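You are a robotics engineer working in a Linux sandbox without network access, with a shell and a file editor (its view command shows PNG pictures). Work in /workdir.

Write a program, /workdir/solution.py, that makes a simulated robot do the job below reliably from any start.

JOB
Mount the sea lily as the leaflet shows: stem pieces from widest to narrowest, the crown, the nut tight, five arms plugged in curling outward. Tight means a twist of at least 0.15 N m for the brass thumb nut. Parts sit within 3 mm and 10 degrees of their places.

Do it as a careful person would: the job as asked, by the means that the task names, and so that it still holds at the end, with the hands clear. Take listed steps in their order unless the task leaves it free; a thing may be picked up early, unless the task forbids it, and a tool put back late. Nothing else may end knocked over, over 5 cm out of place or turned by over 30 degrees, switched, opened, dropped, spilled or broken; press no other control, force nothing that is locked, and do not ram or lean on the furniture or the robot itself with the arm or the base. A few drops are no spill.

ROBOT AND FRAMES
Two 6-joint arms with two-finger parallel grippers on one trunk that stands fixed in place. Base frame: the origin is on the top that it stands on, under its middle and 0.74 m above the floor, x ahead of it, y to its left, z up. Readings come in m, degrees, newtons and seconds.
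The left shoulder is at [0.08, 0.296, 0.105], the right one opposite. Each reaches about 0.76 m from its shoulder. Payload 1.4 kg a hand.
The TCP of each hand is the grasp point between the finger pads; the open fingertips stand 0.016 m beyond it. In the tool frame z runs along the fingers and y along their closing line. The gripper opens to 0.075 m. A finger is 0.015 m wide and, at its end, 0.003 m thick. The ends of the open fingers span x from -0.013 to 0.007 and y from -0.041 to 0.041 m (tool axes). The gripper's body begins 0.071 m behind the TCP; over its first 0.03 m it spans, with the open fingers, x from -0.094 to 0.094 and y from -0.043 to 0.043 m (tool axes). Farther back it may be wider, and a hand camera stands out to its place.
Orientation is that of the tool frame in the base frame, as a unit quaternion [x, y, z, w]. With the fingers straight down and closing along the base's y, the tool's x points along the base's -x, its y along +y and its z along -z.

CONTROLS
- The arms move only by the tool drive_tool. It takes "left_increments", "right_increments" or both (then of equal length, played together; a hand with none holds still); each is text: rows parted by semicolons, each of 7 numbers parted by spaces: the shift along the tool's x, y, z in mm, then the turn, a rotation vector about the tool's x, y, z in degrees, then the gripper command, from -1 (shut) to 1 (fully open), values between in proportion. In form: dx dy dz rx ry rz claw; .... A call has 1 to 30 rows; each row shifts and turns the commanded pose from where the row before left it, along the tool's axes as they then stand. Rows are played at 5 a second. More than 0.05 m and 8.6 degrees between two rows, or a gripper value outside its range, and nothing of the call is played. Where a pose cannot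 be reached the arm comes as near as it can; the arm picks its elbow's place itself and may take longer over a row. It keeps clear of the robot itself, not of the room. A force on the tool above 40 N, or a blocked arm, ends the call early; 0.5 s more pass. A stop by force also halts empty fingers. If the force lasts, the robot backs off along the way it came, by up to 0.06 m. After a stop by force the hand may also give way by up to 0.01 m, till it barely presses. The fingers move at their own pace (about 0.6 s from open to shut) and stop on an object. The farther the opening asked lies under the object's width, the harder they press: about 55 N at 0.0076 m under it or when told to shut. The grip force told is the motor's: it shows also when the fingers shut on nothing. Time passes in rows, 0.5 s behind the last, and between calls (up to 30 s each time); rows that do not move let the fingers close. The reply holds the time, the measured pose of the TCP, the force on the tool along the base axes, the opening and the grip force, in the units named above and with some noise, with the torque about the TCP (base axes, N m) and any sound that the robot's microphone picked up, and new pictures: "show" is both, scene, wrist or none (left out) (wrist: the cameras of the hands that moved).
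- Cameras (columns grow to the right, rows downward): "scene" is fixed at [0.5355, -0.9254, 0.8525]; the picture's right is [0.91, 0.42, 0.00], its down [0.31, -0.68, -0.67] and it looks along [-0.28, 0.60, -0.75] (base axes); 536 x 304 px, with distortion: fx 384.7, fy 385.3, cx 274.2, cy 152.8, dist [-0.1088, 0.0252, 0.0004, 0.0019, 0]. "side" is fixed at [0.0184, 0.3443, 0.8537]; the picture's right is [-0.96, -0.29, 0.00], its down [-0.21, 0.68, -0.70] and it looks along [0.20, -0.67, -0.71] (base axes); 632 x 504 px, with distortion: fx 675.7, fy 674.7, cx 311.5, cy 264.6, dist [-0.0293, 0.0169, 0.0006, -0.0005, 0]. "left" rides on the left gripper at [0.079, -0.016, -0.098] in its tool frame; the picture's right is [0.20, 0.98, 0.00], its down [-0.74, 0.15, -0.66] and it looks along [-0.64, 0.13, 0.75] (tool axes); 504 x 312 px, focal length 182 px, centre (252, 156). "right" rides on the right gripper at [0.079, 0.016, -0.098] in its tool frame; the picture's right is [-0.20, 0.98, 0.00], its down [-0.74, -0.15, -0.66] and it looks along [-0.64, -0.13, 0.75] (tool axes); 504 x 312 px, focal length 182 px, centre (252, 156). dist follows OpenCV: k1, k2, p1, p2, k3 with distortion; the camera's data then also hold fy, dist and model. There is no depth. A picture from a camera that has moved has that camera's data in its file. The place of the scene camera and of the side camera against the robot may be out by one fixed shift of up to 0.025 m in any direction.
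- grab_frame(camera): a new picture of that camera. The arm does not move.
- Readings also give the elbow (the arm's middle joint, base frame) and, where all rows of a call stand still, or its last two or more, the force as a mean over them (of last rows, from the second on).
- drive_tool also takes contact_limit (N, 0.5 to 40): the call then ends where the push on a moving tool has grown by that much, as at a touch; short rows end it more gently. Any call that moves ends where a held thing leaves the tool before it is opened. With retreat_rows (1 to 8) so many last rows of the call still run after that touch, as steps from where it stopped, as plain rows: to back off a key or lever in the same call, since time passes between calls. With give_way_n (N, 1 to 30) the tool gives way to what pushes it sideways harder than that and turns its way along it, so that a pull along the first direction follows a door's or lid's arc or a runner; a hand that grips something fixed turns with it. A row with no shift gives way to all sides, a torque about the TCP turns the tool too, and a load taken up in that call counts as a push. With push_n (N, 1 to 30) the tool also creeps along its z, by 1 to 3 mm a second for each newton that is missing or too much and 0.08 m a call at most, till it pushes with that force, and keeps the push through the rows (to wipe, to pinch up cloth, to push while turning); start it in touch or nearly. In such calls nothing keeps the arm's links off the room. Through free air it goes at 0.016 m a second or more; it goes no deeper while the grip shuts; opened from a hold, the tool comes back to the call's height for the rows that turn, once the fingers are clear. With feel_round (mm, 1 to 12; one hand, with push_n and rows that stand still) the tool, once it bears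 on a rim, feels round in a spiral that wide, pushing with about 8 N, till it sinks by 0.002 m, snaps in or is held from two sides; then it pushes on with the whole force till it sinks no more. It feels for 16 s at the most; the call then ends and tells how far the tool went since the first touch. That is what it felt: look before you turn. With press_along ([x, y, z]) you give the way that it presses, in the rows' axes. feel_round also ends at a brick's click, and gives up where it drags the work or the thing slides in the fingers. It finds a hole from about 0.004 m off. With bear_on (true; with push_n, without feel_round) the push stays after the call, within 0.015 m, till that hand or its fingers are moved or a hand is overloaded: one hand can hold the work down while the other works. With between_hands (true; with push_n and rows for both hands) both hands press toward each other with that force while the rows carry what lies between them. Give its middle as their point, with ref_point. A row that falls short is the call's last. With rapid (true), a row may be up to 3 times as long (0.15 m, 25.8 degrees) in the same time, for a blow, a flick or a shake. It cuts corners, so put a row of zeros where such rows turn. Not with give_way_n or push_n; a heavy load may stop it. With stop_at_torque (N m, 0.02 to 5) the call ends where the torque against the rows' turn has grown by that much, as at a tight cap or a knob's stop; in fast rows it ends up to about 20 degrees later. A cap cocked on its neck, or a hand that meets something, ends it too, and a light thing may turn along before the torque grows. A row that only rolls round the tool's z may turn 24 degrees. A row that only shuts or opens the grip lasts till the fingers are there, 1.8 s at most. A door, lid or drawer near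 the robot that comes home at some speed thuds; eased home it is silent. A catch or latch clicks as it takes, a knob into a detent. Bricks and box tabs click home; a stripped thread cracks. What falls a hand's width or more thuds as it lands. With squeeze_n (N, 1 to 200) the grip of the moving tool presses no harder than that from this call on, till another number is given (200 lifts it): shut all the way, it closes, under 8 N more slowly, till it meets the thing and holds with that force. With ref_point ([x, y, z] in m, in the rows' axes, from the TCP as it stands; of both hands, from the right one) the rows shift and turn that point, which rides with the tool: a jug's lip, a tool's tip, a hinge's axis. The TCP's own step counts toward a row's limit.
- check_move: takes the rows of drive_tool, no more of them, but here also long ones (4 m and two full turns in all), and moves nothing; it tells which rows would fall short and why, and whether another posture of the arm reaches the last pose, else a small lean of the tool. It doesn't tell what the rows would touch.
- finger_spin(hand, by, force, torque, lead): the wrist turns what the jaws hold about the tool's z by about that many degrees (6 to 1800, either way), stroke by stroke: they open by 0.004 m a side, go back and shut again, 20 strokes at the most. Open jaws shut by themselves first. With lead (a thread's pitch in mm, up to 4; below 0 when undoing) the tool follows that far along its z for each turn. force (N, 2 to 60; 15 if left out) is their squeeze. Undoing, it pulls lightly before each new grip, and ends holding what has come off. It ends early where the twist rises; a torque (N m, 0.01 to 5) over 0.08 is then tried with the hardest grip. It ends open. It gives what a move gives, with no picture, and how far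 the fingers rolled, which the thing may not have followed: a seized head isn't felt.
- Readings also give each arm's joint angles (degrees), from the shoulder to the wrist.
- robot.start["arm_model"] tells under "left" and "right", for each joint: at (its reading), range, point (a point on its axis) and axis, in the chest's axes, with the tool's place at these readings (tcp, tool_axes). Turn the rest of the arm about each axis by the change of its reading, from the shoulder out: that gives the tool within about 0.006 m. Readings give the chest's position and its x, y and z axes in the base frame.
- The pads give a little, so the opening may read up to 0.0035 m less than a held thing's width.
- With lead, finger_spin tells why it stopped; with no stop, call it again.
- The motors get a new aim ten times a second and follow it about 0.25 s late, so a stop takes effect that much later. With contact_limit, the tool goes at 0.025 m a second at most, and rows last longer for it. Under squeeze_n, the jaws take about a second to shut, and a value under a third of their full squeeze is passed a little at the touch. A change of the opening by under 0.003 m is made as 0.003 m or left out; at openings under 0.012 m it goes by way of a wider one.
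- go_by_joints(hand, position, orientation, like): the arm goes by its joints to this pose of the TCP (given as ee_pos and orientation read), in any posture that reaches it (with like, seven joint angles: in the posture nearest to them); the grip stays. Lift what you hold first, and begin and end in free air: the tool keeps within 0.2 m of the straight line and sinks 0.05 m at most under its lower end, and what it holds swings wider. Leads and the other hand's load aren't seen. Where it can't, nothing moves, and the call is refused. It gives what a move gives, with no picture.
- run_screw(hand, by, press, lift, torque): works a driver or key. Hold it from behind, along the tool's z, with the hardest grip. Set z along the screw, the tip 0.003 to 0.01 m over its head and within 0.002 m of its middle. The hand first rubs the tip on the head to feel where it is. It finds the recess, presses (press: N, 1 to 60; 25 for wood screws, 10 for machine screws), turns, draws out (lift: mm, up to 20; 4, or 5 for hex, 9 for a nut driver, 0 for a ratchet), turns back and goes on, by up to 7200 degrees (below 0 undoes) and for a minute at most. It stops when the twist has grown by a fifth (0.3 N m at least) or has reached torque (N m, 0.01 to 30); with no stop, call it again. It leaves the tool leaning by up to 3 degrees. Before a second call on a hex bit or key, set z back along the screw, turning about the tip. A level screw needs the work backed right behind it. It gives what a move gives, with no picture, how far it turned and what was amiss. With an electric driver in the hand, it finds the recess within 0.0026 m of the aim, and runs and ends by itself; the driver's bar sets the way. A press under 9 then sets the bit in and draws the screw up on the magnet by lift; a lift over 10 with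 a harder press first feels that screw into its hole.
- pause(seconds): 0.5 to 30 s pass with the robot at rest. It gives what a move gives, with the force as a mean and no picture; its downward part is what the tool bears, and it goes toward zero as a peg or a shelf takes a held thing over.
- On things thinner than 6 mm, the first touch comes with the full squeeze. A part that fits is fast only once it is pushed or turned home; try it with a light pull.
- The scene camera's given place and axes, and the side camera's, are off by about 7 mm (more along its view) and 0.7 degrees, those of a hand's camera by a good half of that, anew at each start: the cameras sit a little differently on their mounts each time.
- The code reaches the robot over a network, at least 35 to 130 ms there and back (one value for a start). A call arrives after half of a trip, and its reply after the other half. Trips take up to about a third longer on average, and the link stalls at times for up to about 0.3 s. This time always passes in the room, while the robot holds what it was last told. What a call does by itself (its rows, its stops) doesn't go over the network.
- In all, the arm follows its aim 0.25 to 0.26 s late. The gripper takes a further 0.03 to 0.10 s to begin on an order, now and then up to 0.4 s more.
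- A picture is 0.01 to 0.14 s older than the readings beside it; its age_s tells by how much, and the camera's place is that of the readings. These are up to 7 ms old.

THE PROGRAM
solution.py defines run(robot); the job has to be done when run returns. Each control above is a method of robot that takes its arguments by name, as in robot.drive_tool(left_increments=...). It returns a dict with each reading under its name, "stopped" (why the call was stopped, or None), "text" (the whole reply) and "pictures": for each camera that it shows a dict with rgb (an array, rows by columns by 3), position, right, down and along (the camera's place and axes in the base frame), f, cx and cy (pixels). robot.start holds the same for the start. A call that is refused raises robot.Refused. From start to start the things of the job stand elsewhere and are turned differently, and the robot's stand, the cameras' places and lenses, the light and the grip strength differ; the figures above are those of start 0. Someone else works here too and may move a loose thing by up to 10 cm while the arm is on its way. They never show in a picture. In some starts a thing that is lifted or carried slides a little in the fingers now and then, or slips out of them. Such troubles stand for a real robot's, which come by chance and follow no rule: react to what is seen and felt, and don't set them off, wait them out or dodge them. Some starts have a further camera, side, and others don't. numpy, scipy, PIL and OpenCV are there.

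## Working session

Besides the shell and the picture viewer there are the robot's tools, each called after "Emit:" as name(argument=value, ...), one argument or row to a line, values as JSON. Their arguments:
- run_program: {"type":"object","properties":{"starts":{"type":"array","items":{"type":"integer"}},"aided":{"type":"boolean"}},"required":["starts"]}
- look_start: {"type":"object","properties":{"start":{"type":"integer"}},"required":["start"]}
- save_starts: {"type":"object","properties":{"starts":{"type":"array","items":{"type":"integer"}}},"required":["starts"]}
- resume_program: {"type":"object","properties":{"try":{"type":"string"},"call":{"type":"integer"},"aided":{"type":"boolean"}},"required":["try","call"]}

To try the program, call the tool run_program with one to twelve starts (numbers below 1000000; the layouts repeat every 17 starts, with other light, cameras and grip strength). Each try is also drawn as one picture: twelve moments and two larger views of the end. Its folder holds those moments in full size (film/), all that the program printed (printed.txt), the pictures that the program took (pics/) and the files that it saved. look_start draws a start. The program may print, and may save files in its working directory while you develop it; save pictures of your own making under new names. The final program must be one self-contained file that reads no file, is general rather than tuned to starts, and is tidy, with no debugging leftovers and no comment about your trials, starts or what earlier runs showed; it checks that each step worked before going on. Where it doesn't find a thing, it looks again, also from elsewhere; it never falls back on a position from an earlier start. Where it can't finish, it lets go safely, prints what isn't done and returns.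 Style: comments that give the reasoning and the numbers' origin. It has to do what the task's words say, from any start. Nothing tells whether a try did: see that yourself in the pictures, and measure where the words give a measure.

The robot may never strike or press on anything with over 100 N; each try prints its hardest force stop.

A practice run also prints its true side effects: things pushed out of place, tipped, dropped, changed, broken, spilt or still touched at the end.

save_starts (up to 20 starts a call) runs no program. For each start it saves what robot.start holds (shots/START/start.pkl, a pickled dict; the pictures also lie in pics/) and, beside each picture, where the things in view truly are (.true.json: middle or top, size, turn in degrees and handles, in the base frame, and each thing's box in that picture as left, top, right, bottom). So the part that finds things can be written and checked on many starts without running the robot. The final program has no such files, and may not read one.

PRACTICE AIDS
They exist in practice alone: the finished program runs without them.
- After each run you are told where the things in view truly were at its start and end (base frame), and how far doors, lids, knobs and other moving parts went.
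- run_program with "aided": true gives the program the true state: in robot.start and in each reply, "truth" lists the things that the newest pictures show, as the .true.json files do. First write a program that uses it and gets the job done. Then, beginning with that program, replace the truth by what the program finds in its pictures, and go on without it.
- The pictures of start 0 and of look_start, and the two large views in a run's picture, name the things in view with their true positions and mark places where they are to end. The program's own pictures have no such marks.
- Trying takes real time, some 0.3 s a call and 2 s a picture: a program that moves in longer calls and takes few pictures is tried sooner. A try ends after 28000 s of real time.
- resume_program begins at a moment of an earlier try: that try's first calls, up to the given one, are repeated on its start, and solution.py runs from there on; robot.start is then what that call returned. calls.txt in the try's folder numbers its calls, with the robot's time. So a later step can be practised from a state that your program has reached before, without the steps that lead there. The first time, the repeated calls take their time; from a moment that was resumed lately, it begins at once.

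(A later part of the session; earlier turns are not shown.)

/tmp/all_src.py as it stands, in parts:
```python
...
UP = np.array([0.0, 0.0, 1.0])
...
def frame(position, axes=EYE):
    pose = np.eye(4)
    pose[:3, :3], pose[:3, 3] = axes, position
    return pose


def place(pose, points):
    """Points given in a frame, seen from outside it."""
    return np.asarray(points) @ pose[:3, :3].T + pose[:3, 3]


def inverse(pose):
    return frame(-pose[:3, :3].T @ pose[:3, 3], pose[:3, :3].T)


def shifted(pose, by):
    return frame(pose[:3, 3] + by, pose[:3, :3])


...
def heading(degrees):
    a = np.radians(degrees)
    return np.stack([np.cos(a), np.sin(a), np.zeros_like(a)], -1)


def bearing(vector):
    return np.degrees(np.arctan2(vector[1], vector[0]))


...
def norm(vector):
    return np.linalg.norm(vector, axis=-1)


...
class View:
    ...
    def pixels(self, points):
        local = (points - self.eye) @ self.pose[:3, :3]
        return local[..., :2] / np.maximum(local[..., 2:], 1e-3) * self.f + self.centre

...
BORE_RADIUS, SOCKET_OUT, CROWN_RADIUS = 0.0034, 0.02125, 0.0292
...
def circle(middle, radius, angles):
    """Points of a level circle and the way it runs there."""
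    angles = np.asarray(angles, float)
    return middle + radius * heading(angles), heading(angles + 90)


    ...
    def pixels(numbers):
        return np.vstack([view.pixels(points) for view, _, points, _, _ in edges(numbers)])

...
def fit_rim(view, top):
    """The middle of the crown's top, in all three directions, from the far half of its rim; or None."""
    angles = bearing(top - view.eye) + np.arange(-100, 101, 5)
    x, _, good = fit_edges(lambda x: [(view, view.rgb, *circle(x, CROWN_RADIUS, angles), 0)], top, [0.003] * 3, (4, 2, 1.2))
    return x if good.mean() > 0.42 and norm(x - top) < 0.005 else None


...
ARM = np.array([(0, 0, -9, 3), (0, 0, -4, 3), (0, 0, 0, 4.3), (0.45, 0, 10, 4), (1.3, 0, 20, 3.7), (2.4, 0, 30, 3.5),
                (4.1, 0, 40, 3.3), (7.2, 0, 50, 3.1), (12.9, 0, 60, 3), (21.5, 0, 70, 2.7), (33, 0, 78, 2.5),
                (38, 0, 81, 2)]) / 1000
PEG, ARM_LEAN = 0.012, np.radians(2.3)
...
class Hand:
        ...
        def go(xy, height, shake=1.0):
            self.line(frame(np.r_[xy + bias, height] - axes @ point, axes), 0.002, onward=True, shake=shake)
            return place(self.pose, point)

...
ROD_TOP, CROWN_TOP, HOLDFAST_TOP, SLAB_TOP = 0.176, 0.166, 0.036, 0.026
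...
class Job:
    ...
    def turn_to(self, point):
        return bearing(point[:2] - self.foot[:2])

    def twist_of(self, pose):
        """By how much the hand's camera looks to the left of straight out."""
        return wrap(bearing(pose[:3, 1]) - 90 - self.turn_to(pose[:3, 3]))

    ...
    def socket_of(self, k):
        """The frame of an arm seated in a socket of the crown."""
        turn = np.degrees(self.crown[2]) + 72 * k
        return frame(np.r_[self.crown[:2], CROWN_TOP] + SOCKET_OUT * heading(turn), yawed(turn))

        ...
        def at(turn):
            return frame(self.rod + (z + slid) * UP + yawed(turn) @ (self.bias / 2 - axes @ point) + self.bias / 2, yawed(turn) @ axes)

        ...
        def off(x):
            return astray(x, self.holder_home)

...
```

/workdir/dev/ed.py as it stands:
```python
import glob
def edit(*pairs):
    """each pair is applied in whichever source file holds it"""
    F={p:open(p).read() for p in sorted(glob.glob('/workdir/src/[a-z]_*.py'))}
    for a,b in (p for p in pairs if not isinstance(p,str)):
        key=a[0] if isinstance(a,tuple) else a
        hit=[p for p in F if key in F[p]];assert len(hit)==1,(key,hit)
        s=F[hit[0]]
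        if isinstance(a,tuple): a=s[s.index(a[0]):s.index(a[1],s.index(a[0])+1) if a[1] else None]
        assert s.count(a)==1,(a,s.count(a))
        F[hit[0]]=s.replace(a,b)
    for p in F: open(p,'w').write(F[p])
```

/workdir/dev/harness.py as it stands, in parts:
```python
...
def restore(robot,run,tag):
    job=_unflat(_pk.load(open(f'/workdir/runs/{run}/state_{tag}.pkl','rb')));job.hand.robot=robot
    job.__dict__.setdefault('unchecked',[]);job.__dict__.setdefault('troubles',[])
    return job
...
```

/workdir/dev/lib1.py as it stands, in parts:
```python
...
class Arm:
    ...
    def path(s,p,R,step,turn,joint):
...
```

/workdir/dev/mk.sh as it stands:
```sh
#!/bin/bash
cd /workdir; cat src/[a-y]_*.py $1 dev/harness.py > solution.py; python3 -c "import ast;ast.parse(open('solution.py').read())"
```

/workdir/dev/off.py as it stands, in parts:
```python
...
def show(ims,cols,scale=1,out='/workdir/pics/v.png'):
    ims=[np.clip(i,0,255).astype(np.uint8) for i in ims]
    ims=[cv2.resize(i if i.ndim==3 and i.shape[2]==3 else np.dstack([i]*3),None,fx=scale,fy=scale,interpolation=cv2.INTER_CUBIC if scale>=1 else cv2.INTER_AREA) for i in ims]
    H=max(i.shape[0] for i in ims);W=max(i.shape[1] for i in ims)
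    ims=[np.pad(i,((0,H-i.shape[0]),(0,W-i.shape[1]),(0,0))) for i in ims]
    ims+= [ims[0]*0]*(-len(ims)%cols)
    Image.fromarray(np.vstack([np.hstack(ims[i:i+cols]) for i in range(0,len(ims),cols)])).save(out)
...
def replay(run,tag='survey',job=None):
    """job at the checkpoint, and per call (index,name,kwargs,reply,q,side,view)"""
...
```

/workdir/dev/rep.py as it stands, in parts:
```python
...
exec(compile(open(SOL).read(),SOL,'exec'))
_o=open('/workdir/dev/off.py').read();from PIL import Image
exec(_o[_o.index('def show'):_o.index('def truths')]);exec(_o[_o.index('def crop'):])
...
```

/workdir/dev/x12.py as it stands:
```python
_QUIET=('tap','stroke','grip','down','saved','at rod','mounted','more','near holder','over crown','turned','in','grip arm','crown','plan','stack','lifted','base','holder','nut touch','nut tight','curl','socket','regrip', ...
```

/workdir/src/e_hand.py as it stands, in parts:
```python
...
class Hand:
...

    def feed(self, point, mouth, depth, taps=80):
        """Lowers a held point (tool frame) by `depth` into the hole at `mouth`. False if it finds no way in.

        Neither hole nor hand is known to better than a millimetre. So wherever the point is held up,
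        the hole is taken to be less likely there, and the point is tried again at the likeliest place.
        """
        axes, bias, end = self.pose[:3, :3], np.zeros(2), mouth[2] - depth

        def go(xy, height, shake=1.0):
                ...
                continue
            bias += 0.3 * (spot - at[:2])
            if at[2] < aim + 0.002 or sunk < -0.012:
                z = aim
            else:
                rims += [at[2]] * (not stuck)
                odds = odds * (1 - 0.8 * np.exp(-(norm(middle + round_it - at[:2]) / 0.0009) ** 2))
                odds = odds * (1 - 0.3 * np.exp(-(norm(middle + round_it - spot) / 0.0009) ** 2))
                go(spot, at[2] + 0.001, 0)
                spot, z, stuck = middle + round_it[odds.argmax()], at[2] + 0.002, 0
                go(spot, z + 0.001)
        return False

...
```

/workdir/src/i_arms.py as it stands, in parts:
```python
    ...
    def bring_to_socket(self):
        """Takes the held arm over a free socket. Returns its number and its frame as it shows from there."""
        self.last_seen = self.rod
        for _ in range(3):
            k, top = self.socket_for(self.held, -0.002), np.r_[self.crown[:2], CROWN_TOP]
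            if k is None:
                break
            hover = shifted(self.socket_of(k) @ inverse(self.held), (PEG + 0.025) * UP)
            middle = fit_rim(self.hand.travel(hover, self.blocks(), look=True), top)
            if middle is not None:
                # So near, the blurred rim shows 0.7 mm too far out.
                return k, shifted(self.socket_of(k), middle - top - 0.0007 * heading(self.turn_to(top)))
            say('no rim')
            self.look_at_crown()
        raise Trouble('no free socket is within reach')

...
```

View /workdir/pics/v.png

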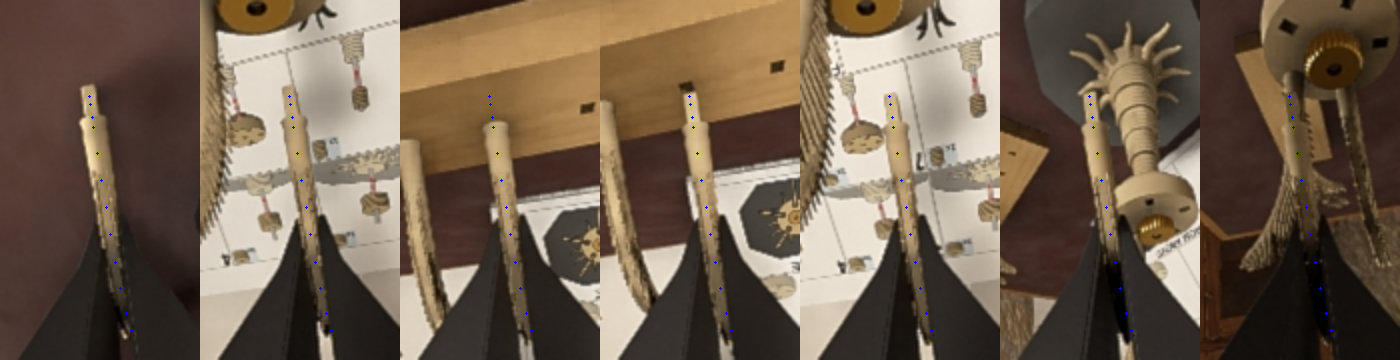

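```bash
cd /workdir && awk -F'[][]' '($2>=165 && $2<=222) || ($2>=426 && $2<=452)' runs/042_start2/more.txt | cut -c1-100; cat > /tmp/f.py <<'EOF'
exec(open('/workdir/dev/off.py').read())
job,L=replay('042_start2','trouble426');print(job.plugged,np.degrees(job.crown[2]));ims=[]
for i in (174,433):
    v=L[i]['v'];top=np.r_[job.crown[:2],CROWN_TOP];print(i,(fit_rim(v,top)-top)*1000,job.twist_of(v.tool));im=cv2.resize(v.rgb[:130,170:380],None,fx=3,fy=3)
    for k in range(5):
        for q in v.pixels(place(job.socket_of(k),ARM[2:8 if k in job.plugged else 3,:3])): cv2.circle(im,tuple(np.int32((q-[170,0]+0.5)*3)),2,(0,0,255),-1)
    ims.append(im)
show(ims,2)
EOF
python3 /tmp/f.py
```

```text
[169] grip arm 2 42 0.0057 [33.23 -0.45 32.74]
[171] lifted 0.96 [-0.03  0.08  2.37 -0.08] 0.2184202523875952 [([0.472, -0.475, 0.011], -43.0, 0)]
[182] over crown 0.0057 34.833402106677624 slid -1.5816061662892733
[187]    tap 0 [0. 0.] aim -4.3 [0.89 0.39 0.18] [-2.4  1.  -1.6]
[190]    tap 0 [-0.2 -0.2] aim -3.8 [ 0.58  0.26 -0.16] [-2.1  0.4  0.6]
[193]    tap 0 [-0.6  0. ] aim -4.2 [-0.39  0.53 -0.02] [-0.1 -0.9  1.9]
[196]    tap 0 [ 0.  -0.8] aim -4.0 [ 0.8  -1.05  0.11] [0.7 0.2 0.5]
[199]    tap 0 [-0.8 -0.6] aim -3.9 [ 0.2  -0.87  0.07] [-0.8  0.9  0.3]
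[202]    tap 0 [-1.2  0. ] aim -3.9 [-1.3   0.82  0.05] [1.  0.9 2. ]
[205]    tap 0 [0.2 1.4] aim -3.9 [0.57 1.01 0.  ] [-0.7  0.6  0.5]
[208]    tap 0 [-1. -1.] aim -4.0 [-1.27 -1.31  0.24] [0.1 0.6 0.3]
[211]    tap 0 [ 1.6 -0.4] aim -3.8 [ 0.5  -0.25 -0.17] [-0.7 -0.5  0.9]
[214]    tap 0 [-0.4  1.6] aim -4.2 [ 0.03  1.31 -0.06] [ 0.5 -0.6  2.8]
[217]    tap 0 [ 0. -2.] aim -4.1 [-0.07 -1.73 -0.  ] [-1.8  0.4 -0.2]
[220]    tap 0 [-1.8 -0.2] aim -4.0 [-1.76  0.64  0.08] [ 0.1 -0.3  0.7]
[426] saved trouble426
[428] base [-0.05  0.16 -0.12] [([0.363, -0.303, 0.088], -158.0, 0)]
[429] crown [2, 3, 4] [0.93 0.09] -105.00712118391128 0.5262778313984481 0.9791666666666666 [([0.362
[439] over crown 0.0057 34.75678010782164 slid 0.3717105307285973
[444]    tap 0 [0. 0.] aim -2.9 [ 0.88 -0.54 -2.87] [-0.9 -0.5  0.5]
[445]    tap 0 [ 0.88 -0.54] aim -8.0 [ 1.1  -0.93 -8.17] [ 4.4 -1.5  2.9]
[446] in [  1.16   0.03 -12.21] [-0.5 -0.4  2.7]
[448] turned -84 -80.78176871854701 [-2.3 -1.8 -2.4] [-0.22, -0.28, 0.71]
[451] base [ -0.69   1.48 -72.49] [([0.359, -0.301, 0.088], 129.0, 0)]
[452] crown [4] [ 0.15 -0.44] -176.75100616893744 0.7403909602597568 1.0 [([0.361, -0.299, 0.151], -
[452] saved arm3
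[0, 1] -105.41001006797437
174 [-1.43 -1.99  0.14] 35.50608347715092Traceback (most recent call last):
  File "/tmp/f.py", line 4, in <module>
    v=L[i]['v'];top=np.r_[job.crown[:2],CROWN_TOP];print(i,(fit_rim(v,top)-top)*1000,job.twist_of(v.tool));im=cv2.resize(v.rgb[:130,170:380],None,fx=3,fy=3)
                                                            ~~~~~~~^^^^^^^
  File "/tmp/all_src.py", line 576, in fit_rim
    angles = bearing(top - view.eye) + np.arange(-100, 101, 5)
                           ^^^^^^^^
AttributeError: 'NoneType' object has no attribute 'eye'
```

View /workdir/pics/v.png

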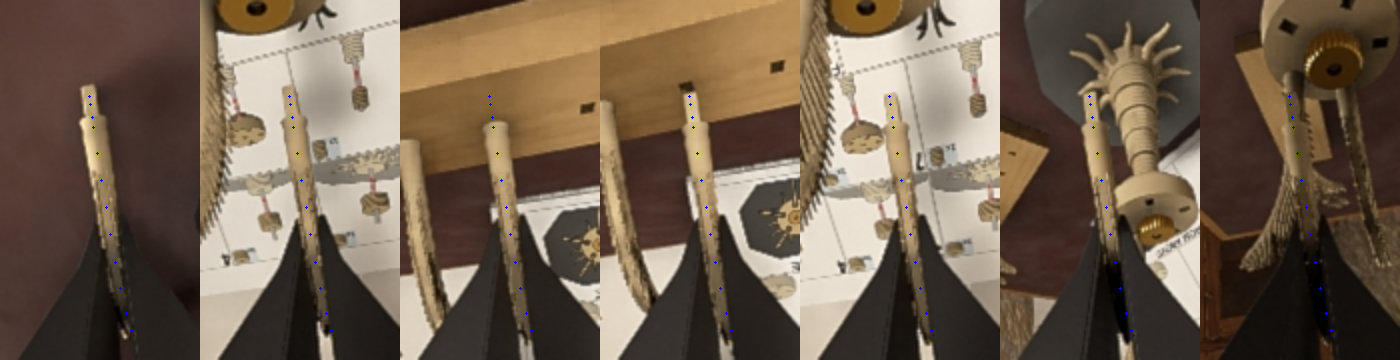

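```bash
cd /workdir && awk -F'[][]' '($2>=153 && $2<=168)' runs/042_start2/more.txt | cut -c1-130; cat > /tmp/f.py <<'EOF'
exec(open('/workdir/dev/off.py').read())
import re
job,L=replay('042_start2','trouble426');ims=[]
for i in [174]+[l['i'] for l in L[430:439] if l and l['v']]:
    v=L[i]['v'];top=np.r_[job.crown[:2],CROWN_TOP];m=fit_rim(v,top);print(i,(m-top)*1000,job.twist_of(v.tool));im=cv2.resize(v.rgb[:130,170:380],None,fx=3,fy=3)
    for k in range(5):
        for q in v.pixels(place(job.socket_of(k),ARM[2:8 if k in job.plugged else 3,:3])+m-top): cv2.circle(im,tuple(np.int32((q-[170,0]+0.5)*3)),2,(0,0,255),-1)
    for q in v.pixels(m+CROWN_RADIUS*heading(np.arange(0,360,15))): cv2.circle(im,tuple(np.int32((q-[170,0]+0.5)*3)),1,(0,255,0),-1)
    ims.append(im)
show(ims,2)
tip=place(job.held,-PEG*UP);s=job.socket_of(2)
T=[int(i) for i in re.findall(r'\[(\d+)\]    tap',open('runs/042_start2/more.txt').read()) if 180<int(i)<450]
print(*['%.1f,%.1f,%.1f'%tuple(place(inverse(s)@L[i]['pose'],tip)*1000) for i in T])
print((inverse(s)@L[190]['pose']@job.held)[:3,:3])
EOF
python3 /tmp/f.py
```

```text
[156] regrip 1 0.0057
[157] turned -84 -81.2078841352893 [-4.8 -2.2 -6. ] [-0.24, -0.31, 0.63]
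[160] base [  5.53  -2.66 -73.93] [([0.363, -0.303, 0.088], -158.0, 0)]
[161] crown [2, 3, 4] [0.7  0.18] -105.41001006797437 -0.9121559388897972 0.9791666666666666 [([0.362, -0.301, 0.151], -88.0, 0)]
[161] socket 0 1.8517138
[163] near holder [-0.39 -0.47  6.36]
174 [-1.43 -1.99  0.14] 35.50608347715092
431 [ 0.63 -0.02 -1.98] 35.32119365358324
-2.0,-0.5,-1.3 -2.3,-0.4,-1.6 -2.9,0.4,-1.5 -2.9,-1.6,-1.3 -3.3,-1.1,-1.4 -3.4,1.2,-1.4 -1.8,0.2,-1.4 -4.7,-0.5,-1.2 -2.7,-0.8,-1.6 -2.1,0.8,-1.5 -4.0,-1.5,-1.4 -3.9,1.4,-1.4 -0.7,-0.9,-1.9 -2.6,-3.1,-1.2 -1.8,0.4,-1.4 -3.8,0.1,-1.3 -2.3,2.2,-1.4 -2.5,-2.3,-1.1 -5.3,1.3,-1.4 -5.5,-2.7,-1.3 -0.5,1.9,-1.3 -0.9,-0.4,-2.0 -4.0,-2.3,-1.3 -3.8,2.1,-1.4 -5.4,-0.5,-1.7 -1.4,-1.7,-2.2 0.1,0.8,-1.5 -1.6,2.9,-1.3 -0.4,-0.9,-2.5 -4.1,1.9,-1.3 -2.3,-3.5,-1.4 -5.7,-2.4,-1.3 -5.1,0.2,-1.1 -4.7,-3.3,-1.1 -3.4,-1.5,-1.3 -3.1,3.4,-1.2 -2.2,1.8,-1.5 0.8,-2.6,-1.3 -5.4,0.1,-1.5 -7.0,-1.7,-1.0 0.4,-0.4,-1.0 -5.5,2.5,-0.9 -0.4,1.2,-1.3 -1.9,-1.7,-1.4 -0.5,-4.0,-1.0 -2.4,-0.4,-1.1 -3.8,-4.0,-1.3 -5.2,3.5,-1.3 -6.6,0.2,-0.4 -4.5,-1.1,-1.1 -1.4,3.0,-0.9 -1.4,-2.9,-1.2 0.6,1.6,-0.1 -4.0,-1.7,0.3 0.6,-1.9,0.2 -2.0,1.3,0.6 -2.4,-4.2,-0.5 -1.5,4.2,-1.0 1.5,-0.6,-1.3 -6.2,0.3,-1.2 -4.0,3.2,-1.1 -4.6,1.2,-1.6 -5.3,-3.6,-1.4 -6.1,-2.2,-1.5 -0.2,3.3,-1.5 -6.4,-0.9,0.0 -6.8,0.3,0.6 -6.4,2.0,1.7 -0.2,0.9,1.1 -5.6,-5.7,0.5 -6.6,-2.6,0.6 -4.1,4.9,1.0 -3.4,0.7,0.9 -3.7,-2.2,0.9 -0.4,-4.7,1.4 -2.7,-6.1,2.2 0.7,3.0,3.1 -1.2,-2.9,4.6 1.2,-2.1,5.2 -6.5,-2.2,6.5 0.3,-0.8,-4.5 0.2,-1.3,-9.8
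[[ 1.   -0.   -0.01]
 [ 0.    1.    0.  ]
 [ 0.01 -0.    1.  ]]
```

View /workdir/pics/v.png

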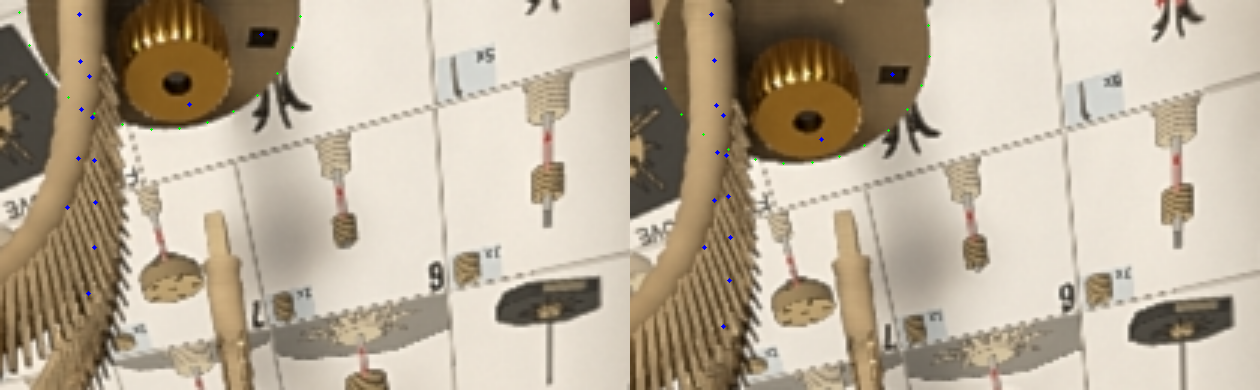

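```bash
cd /workdir && sed -n '/^def fit_rim/,/^def /p' src/c_find.py | head -16; cat > dev/plugs.py <<'EOF'
exec(open('/workdir/dev/off.py').read())
import re
R=[]
for run in sys.argv[1:]:
    run=os.path.basename(run);txt=open(f'runs/{run}/more.txt').read()
    for m in re.finditer(r'\[(\d+)\] over crown \S+ (\S+) slid (\S+)\n((?:.*tap.*\n)+)\[\d+\] in \[(.*?)\]',txt):
        if not os.path.exists(f'runs/{run}/state_arm1.pkl'): continue
        job=restore(None,run,'arm1');taps=m[4].strip().split('\n');d=np.array(re.findall(r'\[(.*?)\]',taps[-1])[2].split(),float)
        u=heading(job.turn_to(job.rod)+float(m[2]));R.append([float(m[2]),float(m[3]),d@u,np.cross(u,d)[2],len(taps)])
R=np.array(R);print(len(R),'taps',np.sort(R[:,4]).astype(int));S=R[abs(R[:,1])<2.5]
print('mean',S.mean(0),'sd',S.std(0),'fit',np.polyfit(S[:,1],S[:,2],1),'r',np.corrcoef(S[:,1],S[:,2])[0,1],'side vs twist',np.polyfit(S[:,0],S[:,3],1));print(R[R[:,4]>12])
EOF
python3 dev/plugs.py runs/033_start3 runs/034_* runs/035_* runs/039_* runs/04[12]_*
```

```text
def fit_rim(view, top):
    """The middle of the crown's top, in all three directions, from the far half of its rim; or None."""
    angles = bearing(top - view.eye) + np.arange(-100, 101, 5)
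    x, _, good = fit_edges(lambda x: [(view, view.rgb, *circle(x, CROWN_RADIUS, angles), 0)], top, [0.003] * 3, (4, 2, 1.2))
    return x if good.mean() > 0.42 and norm(x - top) < 0.005 else None


def fit_crown(view, top, yaw, free):
59 taps [ 2  2  2  2  2  2  2  2  2  2  2  2  2  2  2  2  2  2  2  2  2  2  2  2  2  2  2  3  3  3  3  3  3  3  3  3  3  3  3  4  4  4  4  4  4  4  4  4  5  5  5  5  5  5  6  6  7 11 27]
mean [28.3   0.2  -0.45 -0.46  3.77] sd [16.11  0.74  0.74  0.63  3.66] fit [-0.41 -0.37] r -0.4049088392048651 side vs twist [-0.01 -0.31]
[[38.5   1.37 -2.91 -0.64 27.  ]]
```

```bash
cd /workdir && cat > /tmp/h.py <<'EOF'
exec(open('/workdir/dev/off.py').read())
import re
R=[]
for run in sys.argv[1:]:
    run=os.path.basename(run);txt=open(f'runs/{run}/more.txt').read()
    if not os.path.exists(f'runs/{run}/state_arm2.pkl'): continue
    _,L=replay(run,'arm2')
    for N in range(2,6):
        m=re.search(r'saved arm%d\n((?:.*\n)*?)\[(\d+)\] over crown \S+ (\S+) slid (\S+)\n((?:.*tap.*\n)+)\[\d+\] in '%(N-1),txt)
        if not m or re.search('regrip|trouble| crown ',m[1]): continue
        job=restore(None,run,'arm%d'%(N-1));top=np.r_[job.crown[:2],CROWN_TOP];v=[l['v'] for l in L[:int(m[2])] if l and l['v']][-1]
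        taps=m[5].strip().split('\n');d=np.array(re.findall(r'\[(.*?)\]',taps[-1])[2].split(),float)
        f=(fit_rim(v,top)-top)*1000;u=heading(bearing(top-v.eye));hole=f+d-0.7*heading(job.turn_to(top))
        R.append([hole@u,f@u,f[2],f[2]+float(m[4]),np.cross(u,hole)[2],np.cross(u,f)[2],len(taps),float(m[4])])
R=np.array(R+[[0.3,-2.4,0.14,-1.44,-0.8,0,80,-1.58]]);R=R[abs(R[:,7])<2.5];print(len(R),R.mean(0),R.std(0));print(R[R[:,6]>6])
for cols in ([],[1],[1,2],[1,7],[1,2,3]):
    A=np.c_[np.ones(len(R)),R[:,cols]];c=np.linalg.lstsq(A,R[:,0],rcond=None)[0];r=R[:,0]-A@c;print(cols,c,'sd %.2f max %.2f'%(r.std(),abs(r).max()))
r=R[:,0]-R[:,1];print('now',r.mean(),r.std(),'side',np.polyfit(R[:,5],R[:,4],1),(R[:,4]-R[:,5]).std())
EOF
python3 /tmp/h.py runs/033_start3 runs/034_* runs/035_* runs/039_*
```

```text
37 [-0.61  0.42 -1.27 -1.13 -0.34 -0.16  6.16  0.14] [ 0.63  0.96  0.54  0.87  0.68  0.66 13.01  0.81]
[[ 0.65  1.98 -2.28 -1.31 -0.1   0.85  7.    0.97]
 [-1.09  0.27 -1.15 -0.09 -1.08  0.18 11.    1.06]
 [-0.89  2.55 -1.42 -0.05  0.67  1.17 27.    1.37]
 [ 0.3  -2.4   0.14 -1.44 -0.8   0.   80.   -1.58]]
[] [-0.61] sd 0.63 max 1.42
[1] [-0.68  0.18] sd 0.60 max 1.42
[1, 2] [-0.13  0.36  0.49] sd 0.57 max 1.22
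[1, 7] [-0.69  0.3  -0.27] sd 0.57 max 1.60
[1, 2, 3] [-0.03  0.54  0.93 -0.34] sd 0.52 max 1.30
now -1.025278000923055 0.9896196464971031 side [ 0.51 -0.25] 0.6770939484566942
```

```bash
cd /workdir && python3 - <<'EOF'
exec(open('dev/ed.py').read())
edit(
("""                # So near, the blurred rim shows 0.7 mm too far out.
                return k, shifted(self.socket_of(k), middle - top - 0.0007 * heading(self.turn_to(top)))
""","""                # This flat view counts for less than the earlier one. In both, the blurred edges show a little too far out.
                return k, shifted(self.socket_of(k) @ frame([-0.0007, -0.0002, 0]), (middle - top) * [0.35, 0.35, 1])
"""),
("def feed(self, point, mouth, depth, taps=80):","def feed(self, point, mouth, depth, taps=50):"),
("""                go(spot, at[2] + 0.001, 0)
""","""                if sunk > 0.0005 and len(rims) > 4:  # on the chamfer, so the hole is near
                    odds = odds * (1 + 10 * np.exp(-(norm(middle + round_it - at[:2]) / 0.0013) ** 2))
                go(spot, at[2] + 0.001, 0)
"""))
EOF
dev/mk.sh dev/x12.py
```

```text
(no output)
```

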